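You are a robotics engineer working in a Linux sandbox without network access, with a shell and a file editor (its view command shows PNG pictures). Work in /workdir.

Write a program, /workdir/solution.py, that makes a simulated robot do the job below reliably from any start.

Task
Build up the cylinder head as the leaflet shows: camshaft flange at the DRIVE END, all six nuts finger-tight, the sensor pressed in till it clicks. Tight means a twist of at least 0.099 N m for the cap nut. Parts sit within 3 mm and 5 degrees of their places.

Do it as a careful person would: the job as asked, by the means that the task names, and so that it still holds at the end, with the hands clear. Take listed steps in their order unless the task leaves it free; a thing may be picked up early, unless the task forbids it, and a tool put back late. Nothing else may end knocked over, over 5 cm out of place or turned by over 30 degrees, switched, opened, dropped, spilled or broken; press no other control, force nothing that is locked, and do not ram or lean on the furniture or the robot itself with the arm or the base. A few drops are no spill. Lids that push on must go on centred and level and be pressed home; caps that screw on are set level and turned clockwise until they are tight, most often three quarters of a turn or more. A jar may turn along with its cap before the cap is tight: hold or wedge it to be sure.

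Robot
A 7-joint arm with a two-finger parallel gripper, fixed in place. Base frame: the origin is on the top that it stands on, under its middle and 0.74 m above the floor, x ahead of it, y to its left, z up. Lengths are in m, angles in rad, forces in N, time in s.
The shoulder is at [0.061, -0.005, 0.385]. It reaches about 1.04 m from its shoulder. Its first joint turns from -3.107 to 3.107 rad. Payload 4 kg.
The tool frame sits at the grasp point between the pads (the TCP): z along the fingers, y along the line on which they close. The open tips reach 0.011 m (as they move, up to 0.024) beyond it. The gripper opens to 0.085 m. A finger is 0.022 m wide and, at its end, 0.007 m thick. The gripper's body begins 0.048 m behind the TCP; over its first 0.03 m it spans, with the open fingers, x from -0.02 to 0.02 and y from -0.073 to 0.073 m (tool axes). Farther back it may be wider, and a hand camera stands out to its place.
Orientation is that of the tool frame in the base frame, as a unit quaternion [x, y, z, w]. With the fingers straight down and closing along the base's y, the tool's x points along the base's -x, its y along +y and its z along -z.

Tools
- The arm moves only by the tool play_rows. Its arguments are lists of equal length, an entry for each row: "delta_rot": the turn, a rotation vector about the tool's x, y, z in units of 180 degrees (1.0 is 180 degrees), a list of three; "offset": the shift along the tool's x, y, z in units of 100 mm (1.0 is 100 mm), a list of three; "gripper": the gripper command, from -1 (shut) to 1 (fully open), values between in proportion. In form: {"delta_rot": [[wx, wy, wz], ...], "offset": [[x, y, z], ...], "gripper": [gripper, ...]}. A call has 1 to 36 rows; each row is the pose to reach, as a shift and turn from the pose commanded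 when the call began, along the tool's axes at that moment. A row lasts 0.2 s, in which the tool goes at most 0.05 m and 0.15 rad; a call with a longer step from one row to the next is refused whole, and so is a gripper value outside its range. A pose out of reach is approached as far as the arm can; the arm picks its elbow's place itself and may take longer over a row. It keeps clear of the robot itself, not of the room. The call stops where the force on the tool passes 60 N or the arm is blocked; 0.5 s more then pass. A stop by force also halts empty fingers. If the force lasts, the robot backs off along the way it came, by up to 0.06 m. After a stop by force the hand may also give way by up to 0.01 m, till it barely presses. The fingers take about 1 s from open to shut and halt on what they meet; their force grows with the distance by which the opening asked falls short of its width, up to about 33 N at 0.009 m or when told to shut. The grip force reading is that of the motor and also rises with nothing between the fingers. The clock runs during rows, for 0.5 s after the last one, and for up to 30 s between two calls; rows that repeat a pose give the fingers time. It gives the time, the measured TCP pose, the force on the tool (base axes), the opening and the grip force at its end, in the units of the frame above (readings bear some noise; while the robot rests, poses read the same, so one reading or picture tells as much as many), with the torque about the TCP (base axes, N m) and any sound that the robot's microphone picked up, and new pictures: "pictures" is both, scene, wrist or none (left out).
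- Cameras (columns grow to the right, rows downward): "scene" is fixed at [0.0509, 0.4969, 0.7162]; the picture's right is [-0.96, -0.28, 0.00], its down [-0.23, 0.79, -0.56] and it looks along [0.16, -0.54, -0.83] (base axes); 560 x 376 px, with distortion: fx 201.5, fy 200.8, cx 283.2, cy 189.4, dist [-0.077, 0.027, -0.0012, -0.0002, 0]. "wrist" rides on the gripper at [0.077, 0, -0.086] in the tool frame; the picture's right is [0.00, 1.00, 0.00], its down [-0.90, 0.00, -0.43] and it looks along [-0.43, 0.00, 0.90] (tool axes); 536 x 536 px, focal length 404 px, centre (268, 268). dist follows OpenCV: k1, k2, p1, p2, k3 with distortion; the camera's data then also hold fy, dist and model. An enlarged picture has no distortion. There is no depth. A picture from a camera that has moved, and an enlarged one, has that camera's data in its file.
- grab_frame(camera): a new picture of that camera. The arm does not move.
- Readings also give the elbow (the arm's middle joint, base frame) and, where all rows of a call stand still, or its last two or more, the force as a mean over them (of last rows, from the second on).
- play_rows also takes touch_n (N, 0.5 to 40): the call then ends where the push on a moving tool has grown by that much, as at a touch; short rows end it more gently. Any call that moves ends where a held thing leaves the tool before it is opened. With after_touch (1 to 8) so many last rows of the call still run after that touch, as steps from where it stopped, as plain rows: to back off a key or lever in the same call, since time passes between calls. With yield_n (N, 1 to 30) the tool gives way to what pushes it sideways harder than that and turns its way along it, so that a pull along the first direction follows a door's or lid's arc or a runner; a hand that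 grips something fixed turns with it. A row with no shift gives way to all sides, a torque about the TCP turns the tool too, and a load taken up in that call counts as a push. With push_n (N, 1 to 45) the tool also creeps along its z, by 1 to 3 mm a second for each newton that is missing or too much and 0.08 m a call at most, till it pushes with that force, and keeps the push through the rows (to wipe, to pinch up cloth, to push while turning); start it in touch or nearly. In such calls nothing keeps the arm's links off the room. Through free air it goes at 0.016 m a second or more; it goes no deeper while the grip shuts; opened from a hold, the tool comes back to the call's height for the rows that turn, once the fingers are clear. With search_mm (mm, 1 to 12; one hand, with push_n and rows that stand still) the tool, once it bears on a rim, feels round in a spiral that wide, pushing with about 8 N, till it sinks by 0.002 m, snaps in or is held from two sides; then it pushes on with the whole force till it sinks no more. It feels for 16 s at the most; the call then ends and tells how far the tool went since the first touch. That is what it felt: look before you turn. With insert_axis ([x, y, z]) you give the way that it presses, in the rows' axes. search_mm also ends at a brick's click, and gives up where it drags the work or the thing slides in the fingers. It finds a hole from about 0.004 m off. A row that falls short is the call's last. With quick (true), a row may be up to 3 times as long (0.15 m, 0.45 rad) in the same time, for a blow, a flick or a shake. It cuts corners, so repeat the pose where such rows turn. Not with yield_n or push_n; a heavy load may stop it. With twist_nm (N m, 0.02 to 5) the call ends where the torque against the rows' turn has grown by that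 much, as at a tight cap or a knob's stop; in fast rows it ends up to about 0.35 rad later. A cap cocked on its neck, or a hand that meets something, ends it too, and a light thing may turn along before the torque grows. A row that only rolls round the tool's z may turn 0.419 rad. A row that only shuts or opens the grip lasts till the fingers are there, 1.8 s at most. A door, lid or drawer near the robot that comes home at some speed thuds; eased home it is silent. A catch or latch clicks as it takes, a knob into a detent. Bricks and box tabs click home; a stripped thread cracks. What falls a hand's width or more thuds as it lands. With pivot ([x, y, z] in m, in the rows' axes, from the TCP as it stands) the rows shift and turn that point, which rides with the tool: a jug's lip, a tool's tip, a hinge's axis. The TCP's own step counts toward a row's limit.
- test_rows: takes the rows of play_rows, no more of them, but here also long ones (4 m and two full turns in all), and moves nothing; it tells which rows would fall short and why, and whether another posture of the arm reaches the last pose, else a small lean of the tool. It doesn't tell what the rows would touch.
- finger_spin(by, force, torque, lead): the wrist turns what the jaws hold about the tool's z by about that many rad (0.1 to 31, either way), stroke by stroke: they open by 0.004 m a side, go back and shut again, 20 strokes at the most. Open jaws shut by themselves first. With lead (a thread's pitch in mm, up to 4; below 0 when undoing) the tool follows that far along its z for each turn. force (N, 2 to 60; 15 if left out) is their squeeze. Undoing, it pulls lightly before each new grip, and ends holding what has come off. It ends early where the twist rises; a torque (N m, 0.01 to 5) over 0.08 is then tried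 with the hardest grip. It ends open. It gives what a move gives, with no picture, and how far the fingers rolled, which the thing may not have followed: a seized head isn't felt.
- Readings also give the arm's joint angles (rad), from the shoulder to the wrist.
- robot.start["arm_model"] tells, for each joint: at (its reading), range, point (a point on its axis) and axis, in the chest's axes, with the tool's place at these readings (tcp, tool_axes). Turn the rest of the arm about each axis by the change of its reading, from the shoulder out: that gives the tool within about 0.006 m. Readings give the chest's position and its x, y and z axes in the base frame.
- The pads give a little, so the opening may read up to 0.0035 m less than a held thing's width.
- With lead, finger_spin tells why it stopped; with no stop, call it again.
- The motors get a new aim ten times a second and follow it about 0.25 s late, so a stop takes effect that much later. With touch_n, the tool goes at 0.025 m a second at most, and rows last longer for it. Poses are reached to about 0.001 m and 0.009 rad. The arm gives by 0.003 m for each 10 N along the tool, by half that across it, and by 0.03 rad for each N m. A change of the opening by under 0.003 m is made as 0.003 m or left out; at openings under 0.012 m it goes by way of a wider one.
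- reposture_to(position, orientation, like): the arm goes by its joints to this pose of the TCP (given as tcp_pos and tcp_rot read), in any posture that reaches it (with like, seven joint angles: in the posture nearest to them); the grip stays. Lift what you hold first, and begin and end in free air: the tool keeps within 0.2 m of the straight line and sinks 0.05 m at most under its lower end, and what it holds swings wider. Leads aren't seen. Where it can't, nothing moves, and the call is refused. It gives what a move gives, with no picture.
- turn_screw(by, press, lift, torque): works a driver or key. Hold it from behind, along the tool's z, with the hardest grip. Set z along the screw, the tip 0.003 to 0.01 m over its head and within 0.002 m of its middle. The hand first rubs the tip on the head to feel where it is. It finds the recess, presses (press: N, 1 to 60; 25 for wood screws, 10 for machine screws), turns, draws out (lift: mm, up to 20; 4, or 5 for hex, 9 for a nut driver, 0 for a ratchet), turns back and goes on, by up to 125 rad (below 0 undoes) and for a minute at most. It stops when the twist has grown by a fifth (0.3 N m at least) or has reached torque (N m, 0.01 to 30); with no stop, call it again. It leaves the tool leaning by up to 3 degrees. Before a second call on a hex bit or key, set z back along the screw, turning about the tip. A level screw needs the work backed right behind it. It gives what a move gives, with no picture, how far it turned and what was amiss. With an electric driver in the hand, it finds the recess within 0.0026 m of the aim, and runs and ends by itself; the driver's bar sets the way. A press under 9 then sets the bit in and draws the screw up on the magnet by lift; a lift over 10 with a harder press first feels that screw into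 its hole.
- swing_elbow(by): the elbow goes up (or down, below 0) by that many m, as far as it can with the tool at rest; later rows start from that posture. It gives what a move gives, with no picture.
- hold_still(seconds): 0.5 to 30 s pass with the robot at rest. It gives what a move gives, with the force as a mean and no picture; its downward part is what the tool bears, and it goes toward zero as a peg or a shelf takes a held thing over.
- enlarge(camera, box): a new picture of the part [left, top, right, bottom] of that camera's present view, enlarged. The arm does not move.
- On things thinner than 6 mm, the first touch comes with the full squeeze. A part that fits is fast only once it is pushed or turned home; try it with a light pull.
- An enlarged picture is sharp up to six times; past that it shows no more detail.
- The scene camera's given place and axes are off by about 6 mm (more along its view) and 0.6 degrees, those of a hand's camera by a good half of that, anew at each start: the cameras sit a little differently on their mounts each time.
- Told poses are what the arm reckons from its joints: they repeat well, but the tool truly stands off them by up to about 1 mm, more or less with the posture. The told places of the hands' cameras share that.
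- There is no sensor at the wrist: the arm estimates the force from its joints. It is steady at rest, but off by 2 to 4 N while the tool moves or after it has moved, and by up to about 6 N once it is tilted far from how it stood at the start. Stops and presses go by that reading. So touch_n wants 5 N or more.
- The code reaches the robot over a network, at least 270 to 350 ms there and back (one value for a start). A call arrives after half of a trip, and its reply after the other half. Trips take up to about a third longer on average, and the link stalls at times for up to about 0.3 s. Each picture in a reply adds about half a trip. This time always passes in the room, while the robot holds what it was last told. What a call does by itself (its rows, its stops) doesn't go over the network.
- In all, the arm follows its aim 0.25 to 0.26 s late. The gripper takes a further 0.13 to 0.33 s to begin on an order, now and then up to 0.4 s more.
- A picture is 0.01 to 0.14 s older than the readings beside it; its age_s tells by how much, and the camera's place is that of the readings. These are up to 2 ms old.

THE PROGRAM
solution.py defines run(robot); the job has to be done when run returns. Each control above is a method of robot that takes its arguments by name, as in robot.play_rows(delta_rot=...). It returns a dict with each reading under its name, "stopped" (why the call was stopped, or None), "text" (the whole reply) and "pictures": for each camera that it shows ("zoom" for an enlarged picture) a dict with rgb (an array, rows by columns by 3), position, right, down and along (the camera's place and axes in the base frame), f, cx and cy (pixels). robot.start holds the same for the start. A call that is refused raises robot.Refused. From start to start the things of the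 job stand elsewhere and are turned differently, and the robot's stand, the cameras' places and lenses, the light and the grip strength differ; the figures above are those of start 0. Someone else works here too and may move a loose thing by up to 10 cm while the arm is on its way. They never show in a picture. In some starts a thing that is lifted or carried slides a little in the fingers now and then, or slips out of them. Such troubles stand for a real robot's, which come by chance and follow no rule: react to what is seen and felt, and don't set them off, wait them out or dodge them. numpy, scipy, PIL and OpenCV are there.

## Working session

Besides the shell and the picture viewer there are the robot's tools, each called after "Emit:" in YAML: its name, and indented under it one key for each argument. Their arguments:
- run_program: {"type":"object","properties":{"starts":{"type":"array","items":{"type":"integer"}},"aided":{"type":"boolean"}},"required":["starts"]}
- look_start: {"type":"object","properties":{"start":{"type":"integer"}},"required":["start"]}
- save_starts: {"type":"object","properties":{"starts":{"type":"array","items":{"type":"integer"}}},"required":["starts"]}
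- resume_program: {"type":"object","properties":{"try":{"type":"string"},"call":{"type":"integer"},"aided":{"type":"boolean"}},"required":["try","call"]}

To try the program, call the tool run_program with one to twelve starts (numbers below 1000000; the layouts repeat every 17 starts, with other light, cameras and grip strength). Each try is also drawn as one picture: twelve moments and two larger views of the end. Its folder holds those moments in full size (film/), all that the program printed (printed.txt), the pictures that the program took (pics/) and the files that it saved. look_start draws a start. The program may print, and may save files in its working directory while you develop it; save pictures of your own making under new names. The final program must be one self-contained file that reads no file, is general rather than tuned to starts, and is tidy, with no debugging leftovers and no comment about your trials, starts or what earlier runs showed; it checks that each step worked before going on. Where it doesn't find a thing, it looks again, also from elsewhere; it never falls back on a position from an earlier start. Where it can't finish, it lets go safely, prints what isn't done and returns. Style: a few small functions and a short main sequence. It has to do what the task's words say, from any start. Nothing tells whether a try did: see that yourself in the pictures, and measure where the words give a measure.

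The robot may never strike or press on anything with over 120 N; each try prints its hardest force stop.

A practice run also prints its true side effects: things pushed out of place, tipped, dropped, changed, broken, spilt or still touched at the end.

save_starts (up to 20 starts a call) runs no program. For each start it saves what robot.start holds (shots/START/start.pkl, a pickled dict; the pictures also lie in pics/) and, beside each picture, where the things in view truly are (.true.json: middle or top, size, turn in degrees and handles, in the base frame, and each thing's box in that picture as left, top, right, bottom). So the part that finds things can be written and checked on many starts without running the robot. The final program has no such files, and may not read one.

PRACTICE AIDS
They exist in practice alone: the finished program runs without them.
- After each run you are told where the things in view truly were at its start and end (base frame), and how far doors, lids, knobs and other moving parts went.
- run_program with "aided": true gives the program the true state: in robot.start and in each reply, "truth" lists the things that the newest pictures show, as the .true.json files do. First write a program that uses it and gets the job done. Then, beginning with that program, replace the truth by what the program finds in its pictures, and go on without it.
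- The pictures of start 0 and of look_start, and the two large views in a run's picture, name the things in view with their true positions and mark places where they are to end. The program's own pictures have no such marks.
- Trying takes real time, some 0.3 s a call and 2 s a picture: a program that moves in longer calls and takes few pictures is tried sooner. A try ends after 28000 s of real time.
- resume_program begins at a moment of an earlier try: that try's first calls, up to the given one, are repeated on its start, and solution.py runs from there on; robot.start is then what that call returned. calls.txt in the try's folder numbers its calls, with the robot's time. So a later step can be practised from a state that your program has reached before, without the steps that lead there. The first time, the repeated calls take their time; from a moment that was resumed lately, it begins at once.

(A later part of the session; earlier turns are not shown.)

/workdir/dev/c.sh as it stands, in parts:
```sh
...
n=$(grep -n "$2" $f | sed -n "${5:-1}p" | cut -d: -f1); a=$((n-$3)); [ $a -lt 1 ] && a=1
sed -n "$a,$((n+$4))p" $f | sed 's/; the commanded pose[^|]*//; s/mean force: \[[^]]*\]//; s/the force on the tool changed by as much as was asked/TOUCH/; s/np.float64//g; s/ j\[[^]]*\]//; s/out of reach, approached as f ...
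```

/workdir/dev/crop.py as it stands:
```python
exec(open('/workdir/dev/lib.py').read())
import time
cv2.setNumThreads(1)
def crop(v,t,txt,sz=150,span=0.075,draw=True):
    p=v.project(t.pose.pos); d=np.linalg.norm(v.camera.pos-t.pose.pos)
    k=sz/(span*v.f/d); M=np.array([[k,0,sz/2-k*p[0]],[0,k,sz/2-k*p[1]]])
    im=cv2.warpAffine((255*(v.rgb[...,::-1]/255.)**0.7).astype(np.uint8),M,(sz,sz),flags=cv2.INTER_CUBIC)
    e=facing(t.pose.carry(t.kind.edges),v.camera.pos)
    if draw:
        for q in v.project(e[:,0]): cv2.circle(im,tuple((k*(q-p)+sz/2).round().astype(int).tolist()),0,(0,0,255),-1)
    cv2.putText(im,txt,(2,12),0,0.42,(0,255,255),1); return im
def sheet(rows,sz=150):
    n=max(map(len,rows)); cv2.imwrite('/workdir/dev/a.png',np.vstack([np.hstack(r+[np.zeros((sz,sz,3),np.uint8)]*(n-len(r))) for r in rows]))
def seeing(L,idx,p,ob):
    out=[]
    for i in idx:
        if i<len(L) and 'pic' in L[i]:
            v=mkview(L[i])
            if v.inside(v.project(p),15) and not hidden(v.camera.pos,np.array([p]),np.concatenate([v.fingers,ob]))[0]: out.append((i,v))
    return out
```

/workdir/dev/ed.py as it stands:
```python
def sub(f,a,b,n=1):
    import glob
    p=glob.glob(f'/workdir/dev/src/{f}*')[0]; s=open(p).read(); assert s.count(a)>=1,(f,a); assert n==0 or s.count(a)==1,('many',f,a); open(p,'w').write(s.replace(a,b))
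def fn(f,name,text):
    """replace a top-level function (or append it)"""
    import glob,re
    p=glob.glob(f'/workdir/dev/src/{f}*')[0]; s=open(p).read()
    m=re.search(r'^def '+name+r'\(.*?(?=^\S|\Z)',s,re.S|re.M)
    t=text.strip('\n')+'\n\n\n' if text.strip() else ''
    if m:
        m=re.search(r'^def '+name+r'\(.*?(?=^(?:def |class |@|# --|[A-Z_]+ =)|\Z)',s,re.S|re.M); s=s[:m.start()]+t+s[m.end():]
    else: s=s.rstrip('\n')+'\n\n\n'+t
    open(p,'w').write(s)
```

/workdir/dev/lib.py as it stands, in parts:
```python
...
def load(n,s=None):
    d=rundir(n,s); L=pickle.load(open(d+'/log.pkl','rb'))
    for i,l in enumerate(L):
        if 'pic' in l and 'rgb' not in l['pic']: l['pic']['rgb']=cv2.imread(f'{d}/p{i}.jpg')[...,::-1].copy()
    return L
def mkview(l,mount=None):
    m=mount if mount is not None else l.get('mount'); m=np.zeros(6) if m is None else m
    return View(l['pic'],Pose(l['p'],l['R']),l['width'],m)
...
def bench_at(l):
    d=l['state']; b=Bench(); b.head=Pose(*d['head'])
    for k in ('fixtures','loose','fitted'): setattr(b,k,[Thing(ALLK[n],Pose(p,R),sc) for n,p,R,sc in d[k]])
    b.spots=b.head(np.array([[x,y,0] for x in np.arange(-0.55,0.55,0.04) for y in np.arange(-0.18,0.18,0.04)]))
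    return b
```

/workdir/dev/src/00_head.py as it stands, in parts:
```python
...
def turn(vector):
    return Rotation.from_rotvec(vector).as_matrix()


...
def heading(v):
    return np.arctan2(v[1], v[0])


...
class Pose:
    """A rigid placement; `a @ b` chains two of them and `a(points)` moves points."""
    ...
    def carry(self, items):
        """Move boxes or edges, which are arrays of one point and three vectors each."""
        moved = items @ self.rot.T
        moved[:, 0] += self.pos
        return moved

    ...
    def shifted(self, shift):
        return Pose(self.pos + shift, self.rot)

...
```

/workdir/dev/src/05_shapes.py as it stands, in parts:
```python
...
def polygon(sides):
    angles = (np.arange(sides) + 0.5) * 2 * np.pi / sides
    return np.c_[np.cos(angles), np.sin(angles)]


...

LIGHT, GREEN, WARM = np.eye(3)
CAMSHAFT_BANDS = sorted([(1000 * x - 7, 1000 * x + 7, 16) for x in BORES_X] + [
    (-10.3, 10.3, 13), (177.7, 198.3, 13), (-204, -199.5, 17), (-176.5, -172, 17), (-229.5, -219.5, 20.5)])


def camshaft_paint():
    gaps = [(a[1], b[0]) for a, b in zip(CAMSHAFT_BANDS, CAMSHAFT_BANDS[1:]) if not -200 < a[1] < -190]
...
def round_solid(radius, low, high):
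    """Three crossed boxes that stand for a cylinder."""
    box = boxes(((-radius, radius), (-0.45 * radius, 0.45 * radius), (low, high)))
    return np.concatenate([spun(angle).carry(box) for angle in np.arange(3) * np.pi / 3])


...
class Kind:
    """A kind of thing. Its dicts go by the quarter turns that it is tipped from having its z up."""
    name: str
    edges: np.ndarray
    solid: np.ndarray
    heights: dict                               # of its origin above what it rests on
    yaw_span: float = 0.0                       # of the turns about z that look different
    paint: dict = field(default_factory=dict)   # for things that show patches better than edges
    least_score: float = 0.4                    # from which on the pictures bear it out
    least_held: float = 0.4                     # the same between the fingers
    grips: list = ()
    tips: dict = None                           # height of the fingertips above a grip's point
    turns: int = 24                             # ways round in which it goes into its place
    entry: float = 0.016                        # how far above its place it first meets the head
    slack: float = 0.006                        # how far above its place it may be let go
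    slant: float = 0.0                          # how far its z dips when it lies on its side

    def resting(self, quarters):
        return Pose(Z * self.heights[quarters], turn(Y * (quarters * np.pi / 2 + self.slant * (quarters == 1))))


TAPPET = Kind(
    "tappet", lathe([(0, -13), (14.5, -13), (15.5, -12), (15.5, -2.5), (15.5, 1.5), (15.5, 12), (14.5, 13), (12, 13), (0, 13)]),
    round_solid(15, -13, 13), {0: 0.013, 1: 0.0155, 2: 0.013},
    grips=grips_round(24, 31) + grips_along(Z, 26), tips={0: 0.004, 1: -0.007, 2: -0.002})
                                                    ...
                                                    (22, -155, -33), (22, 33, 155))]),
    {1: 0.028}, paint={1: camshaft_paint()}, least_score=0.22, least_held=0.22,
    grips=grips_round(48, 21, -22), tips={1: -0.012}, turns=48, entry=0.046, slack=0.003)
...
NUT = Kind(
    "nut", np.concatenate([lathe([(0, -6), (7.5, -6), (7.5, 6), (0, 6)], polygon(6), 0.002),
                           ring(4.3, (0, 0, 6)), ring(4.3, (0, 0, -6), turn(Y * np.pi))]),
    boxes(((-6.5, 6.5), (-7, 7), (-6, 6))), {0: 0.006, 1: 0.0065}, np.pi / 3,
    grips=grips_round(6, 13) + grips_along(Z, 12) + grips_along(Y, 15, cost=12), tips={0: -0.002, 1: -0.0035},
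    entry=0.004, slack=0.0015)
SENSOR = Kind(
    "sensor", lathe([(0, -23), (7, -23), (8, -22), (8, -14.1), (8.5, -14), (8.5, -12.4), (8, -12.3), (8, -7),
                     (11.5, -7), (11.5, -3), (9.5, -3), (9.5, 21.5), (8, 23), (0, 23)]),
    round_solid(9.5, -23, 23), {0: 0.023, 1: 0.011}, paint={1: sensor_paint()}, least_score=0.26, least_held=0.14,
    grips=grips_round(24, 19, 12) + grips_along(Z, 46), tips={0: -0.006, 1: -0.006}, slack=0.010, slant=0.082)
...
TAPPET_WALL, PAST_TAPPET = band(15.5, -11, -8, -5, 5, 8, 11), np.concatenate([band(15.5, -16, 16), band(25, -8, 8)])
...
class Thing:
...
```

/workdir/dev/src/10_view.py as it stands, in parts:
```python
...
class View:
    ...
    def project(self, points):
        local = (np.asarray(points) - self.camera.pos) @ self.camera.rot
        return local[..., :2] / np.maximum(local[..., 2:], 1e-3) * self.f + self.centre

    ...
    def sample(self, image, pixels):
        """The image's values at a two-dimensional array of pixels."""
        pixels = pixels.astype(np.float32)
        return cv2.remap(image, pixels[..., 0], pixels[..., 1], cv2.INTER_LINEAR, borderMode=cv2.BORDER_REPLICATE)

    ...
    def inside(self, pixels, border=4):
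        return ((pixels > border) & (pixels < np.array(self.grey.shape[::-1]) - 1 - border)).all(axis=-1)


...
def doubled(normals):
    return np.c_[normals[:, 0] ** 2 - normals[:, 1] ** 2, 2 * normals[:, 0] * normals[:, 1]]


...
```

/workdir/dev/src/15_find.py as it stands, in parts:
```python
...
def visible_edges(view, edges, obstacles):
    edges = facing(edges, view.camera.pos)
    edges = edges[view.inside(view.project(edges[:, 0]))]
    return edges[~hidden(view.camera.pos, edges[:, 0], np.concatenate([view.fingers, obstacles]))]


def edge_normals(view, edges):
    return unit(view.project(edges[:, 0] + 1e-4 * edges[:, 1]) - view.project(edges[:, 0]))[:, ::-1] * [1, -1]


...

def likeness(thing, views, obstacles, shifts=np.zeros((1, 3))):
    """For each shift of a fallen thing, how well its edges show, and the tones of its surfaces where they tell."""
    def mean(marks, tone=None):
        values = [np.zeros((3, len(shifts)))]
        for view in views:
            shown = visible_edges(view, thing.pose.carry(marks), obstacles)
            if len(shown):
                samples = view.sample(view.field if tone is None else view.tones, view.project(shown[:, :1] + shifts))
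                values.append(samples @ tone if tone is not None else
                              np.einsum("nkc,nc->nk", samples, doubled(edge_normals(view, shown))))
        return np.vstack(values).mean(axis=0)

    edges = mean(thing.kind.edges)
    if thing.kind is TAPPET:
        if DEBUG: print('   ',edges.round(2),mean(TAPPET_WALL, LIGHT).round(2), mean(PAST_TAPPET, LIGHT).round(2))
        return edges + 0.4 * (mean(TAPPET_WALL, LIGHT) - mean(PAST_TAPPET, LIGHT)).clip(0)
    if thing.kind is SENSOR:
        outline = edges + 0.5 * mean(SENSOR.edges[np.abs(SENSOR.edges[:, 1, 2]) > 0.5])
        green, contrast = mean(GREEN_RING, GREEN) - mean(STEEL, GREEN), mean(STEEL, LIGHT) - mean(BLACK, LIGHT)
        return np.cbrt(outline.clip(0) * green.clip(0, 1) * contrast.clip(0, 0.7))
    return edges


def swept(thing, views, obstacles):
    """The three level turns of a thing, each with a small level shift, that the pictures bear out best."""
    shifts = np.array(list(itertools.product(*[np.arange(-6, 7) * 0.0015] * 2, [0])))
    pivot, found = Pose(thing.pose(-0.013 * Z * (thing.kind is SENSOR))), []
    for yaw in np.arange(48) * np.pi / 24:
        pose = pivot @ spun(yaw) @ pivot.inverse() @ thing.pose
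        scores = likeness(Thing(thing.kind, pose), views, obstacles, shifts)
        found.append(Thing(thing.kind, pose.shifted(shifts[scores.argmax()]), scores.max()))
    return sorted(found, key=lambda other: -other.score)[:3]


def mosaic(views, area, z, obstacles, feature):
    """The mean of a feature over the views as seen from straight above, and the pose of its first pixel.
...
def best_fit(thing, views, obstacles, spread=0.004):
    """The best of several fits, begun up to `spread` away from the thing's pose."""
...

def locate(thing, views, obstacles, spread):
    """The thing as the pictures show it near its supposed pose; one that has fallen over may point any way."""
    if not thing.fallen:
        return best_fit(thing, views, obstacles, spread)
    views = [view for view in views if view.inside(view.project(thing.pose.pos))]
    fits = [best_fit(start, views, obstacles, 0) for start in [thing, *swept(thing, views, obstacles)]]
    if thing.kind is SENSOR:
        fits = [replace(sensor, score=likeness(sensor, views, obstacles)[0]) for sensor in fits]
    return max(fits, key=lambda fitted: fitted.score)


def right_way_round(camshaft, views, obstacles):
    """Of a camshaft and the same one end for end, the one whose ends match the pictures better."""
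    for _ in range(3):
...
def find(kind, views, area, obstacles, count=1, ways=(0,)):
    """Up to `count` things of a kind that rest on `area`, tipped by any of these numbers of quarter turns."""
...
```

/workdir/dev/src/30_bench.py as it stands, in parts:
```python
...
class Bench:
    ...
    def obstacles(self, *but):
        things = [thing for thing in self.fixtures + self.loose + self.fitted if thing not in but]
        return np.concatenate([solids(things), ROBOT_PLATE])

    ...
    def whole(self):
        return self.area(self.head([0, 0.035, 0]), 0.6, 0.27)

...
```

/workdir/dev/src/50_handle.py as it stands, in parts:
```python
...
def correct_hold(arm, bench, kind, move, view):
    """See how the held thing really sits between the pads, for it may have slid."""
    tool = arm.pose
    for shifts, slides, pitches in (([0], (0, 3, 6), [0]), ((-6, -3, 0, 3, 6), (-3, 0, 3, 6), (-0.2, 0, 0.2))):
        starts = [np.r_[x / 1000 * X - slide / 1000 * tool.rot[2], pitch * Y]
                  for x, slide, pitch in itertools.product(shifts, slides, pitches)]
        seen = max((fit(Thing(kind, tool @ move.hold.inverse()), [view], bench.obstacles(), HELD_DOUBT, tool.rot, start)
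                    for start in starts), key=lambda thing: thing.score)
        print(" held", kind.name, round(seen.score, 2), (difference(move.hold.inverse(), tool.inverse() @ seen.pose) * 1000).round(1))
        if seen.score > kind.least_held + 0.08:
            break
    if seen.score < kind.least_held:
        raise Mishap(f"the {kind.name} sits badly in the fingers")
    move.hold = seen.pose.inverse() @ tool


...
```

```bash
cd /workdir; export OMP_NUM_THREADS=1 OPENBLAS_NUM_THREADS=1; cat > /tmp/e.py <<'E'
exec(open('/workdir/dev/ed.py').read())
import re
p='/workdir/dev/src/05_shapes.py'; s=open(p).read()
s=re.sub(r'^GREEN_RING, STEEL.*\n','',s,flags=re.M); s=re.sub(r'^TAPPET_WALL.*\n','',s,flags=re.M); open(p,'w').write(s)
fn('05','band','''
def marks(points, normal, other=None):
    """Points of a surface in the form of edges."""
    return [[np.array(point) / 1000, Z, normal, normal if other is None else other] for point in points]


def band(radius, heights, mirrored=None):
    """Marks round a cylinder's wall; with `mirrored`, they show only where the wall mirrors that side of the room."""
    return np.concatenate([marks([radius * out + z * Z for z in heights], out,
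                                 None if mirrored is None else 2 * (out @ mirrored) * out - mirrored)
                           for out in np.pad(polygon(24), ((0, 0), (0, 1)))])
''')
sub('05','''LIGHT, GREEN, WARM = np.eye(3)
''','''LIGHT, GREEN, WARM = np.eye(3)
GREEN_RING, STEEL, BLACK = band(8.5, [-13.2]), band(8, [-21, -19, -17, -10, -8.5]), band(9.5, range(0, 21, 4))
SHINE = band(15.5, [-11, -8, -5, 5, 8, 11], -X)
ROUND_SHINE = np.array(marks([*itertools.product([0], (-19, -17, 17, 19), (-9, -3, 3, 9)),
                              *itertools.product([-10], (-9, -3, 3, 9), (-17, -15.5, 15.5, 17))], -X))
''')
fn('15','likeness','''
def likeness(thing, views, obstacles, shifts=np.zeros((1, 3))):
    """For each shift of a fallen thing, how well its edges show, and the tones of its surfaces where they tell."""
    def mean(marks, tone=None, hiding=obstacles):
        total, count = np.zeros(len(shifts)), 0
        for view in views:
            shown = visible_edges(view, thing.pose.carry(marks), hiding)
            if len(shown):
                samples = view.sample(view.field if tone is None else view.tones, view.project(shown[:, :1] + shifts))
                weights = doubled(edge_normals(view, shown)) if tone is None else np.tile(tone, (len(shown), 1))
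                total, count = total + np.einsum("nkc,nc->k", samples, weights), count + len(shown)
        return total / count if count > 5 else total * np.nan

    edges = thing.kind.edges
    lengthwise = np.abs(edges[:, 1, 2]) > 0.5
    if thing.kind is TAPPET:
        around = mean(ROUND_SHINE, LIGHT, np.concatenate([obstacles, thing.pose.carry(round_solid(14, -13, 13))]))
        scores = 0.5 * (mean(edges[~lengthwise]) + mean(SHINE, LIGHT) - around)
    elif thing.kind is SENSOR:
        green, contrast = mean(GREEN_RING, GREEN) - mean(STEEL, GREEN), mean(STEEL, LIGHT) - mean(BLACK, LIGHT)
        scores = np.cbrt((mean(edges) + 0.5 * mean(edges[lengthwise])).clip(0) * green.clip(0, 1) * contrast.clip(0, 0.7))
    else:
        scores = mean(edges)
    return np.nan_to_num(scores)
''')
fn('15','swept','''
def swept(thing, views, obstacles):
    """The three level turns of a fallen thing, each with a small level shift, that the pictures bear out best."""
    kind, found = thing.kind, []
    shifts = np.array(list(itertools.product(*[np.arange(-6, 7) * 0.0015] * 2, [0])))
    pivot, span = -0.013 * Z * (kind is SENSOR), np.pi / (2 if kind in (TAPPET, NUT) else 1)
    for yaw in heading(thing.pose.rot[:, 2]) + np.arange(-span, span, np.pi / 24):
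        pose = Pose(thing.pose(pivot), turn(Z * yaw) @ kind.resting(1).rot) @ Pose(-pivot)
        scores = likeness(Thing(kind, pose), views, obstacles, shifts)
        found.append(Thing(kind, pose.shifted(shifts[scores.argmax()]), scores.max()))
    return sorted(found, key=lambda other: -other.score)[:3]
''')
fn('15','locate','''
def locate(thing, views, obstacles, spread):
    """The thing as the pictures show it near its supposed pose; one that has fallen over may point any way."""
    if not thing.fallen:
        return best_fit(thing, views, obstacles, spread)
    views = [view for view in views if view.inside(view.project(thing.pose.pos))]
    starts = swept(thing, views, obstacles)
    fits = [best_fit(start, views, obstacles, 0) for start in [thing, *starts]]
    if thing.kind in (TAPPET, SENSOR):
        fits = starts + [replace(one, score=likeness(one, views, obstacles)[0]) for one in fits]
    best = max(fits, key=lambda one: one.score)
    return replace(best, score=min(best.score, CAP_))
''')
sub('05','least_held: float = 0.4                     # the same between the fingers','held_score: float = 0.48                    # the same, beyond doubt, between the fingers')
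sub('05','least_held=0.22','held_score=0.3'); sub('05','least_held=0.14','held_score=0.22')
sub('50','kind.least_held + 0.08','kind.held_score'); sub('50','seen.score < kind.least_held','seen.score < 0.6 * kind.held_score')
E
python3 /tmp/e.py; cat > /tmp/lt.py <<'E'
exec(open('/workdir/dev/crop.py').read())
CAP_=9
C=[(26,[0.389,-0.316,0.016],range(32,35)),(28,[0.362,-0.264,0.016],range(52,55)),(31,[0.306,-0.396,0.018],range(-9,-1)),(20,[0.45,-0.103,0.019],range(-9,-1)),(20,[0.377,-0.357,0.016],range(-9,-1)),(20,[0.45,-0.103,0.019],range(55,58))]
for s,p,idx in C:
    L=load(28,s); idx=[i%len(L) for i in idx]; b=bench_at(L[idx[0]]); V=[mkview(L[i]) for i in idx]; t0=time.time()
    area=b.area(np.array(p),0.18,0.18) if len(idx)==3 else b.whole()
    print(s,len(V),[(t.quarters,round(t.score,2),((t.pose.pos-p)*1000).round().astype(int).tolist()) for t in find(TAPPET,V,area,b.obstacles(),3,(0,1))],f'{time.time()-t0:.0f}s',flush=True)
# both readings of standing tappets in search pictures
for s,idx in ((26,range(32,35)),(23,None),(21,None)):
    L=load(28,s)
    if idx is None: i=[i for i,l in enumerate(L) if i>16 and 'view_from' in l['tag']][0]; idx=range(i,i+3)
    b=bench_at(L[idx[0]]); V=[mkview(L[i]) for i in idx]; o=[]
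    for t in b.loose:
        if t.kind is TAPPET and sum(v.inside(v.project(t.pose.pos)) for v in V)>0:
            o.append((round(best_fit(t,V,b.obstacles(t)).score,2),round(locate(Thing(TAPPET,Pose(t.pose.pos+0.0025*Z,TAPPET.resting(1).rot)),V,b.obstacles(t),0).score,2)))
    print(s,o,flush=True)
E
python3 /tmp/lt.py | sed 's/np.float64//g'
```

```text
26 3 [(1, (0.64), [-1, -1, 1])] 2s
28 3 [(1, (0.79), [-1, 1, 0])] 3s
31 8 [(1, (0.9), [0, 0, 0])] 4s
20 8 [(1, (0.83), [0, 1, -2]), (1, (0.63), [-72, -253, -4])] 5s
20 8 [(1, (0.83), [73, 255, 1]), (1, (0.63), [1, 1, -1])] 5s
20 3 [(1, (0.91), [0, 0, -3])] 3s
26 [((0.64), (0.71))]
23 [((0.48), (0.0)), ((0.56), (0.53)), ((0.63), (0.69))]
21 [((0.58), (0.52)), ((0.55), (0.76)), ((0.46), (0.76)), ((0.57), (0.54)), ((0.62), (0.54)), ((0.59), (0.76))]
```

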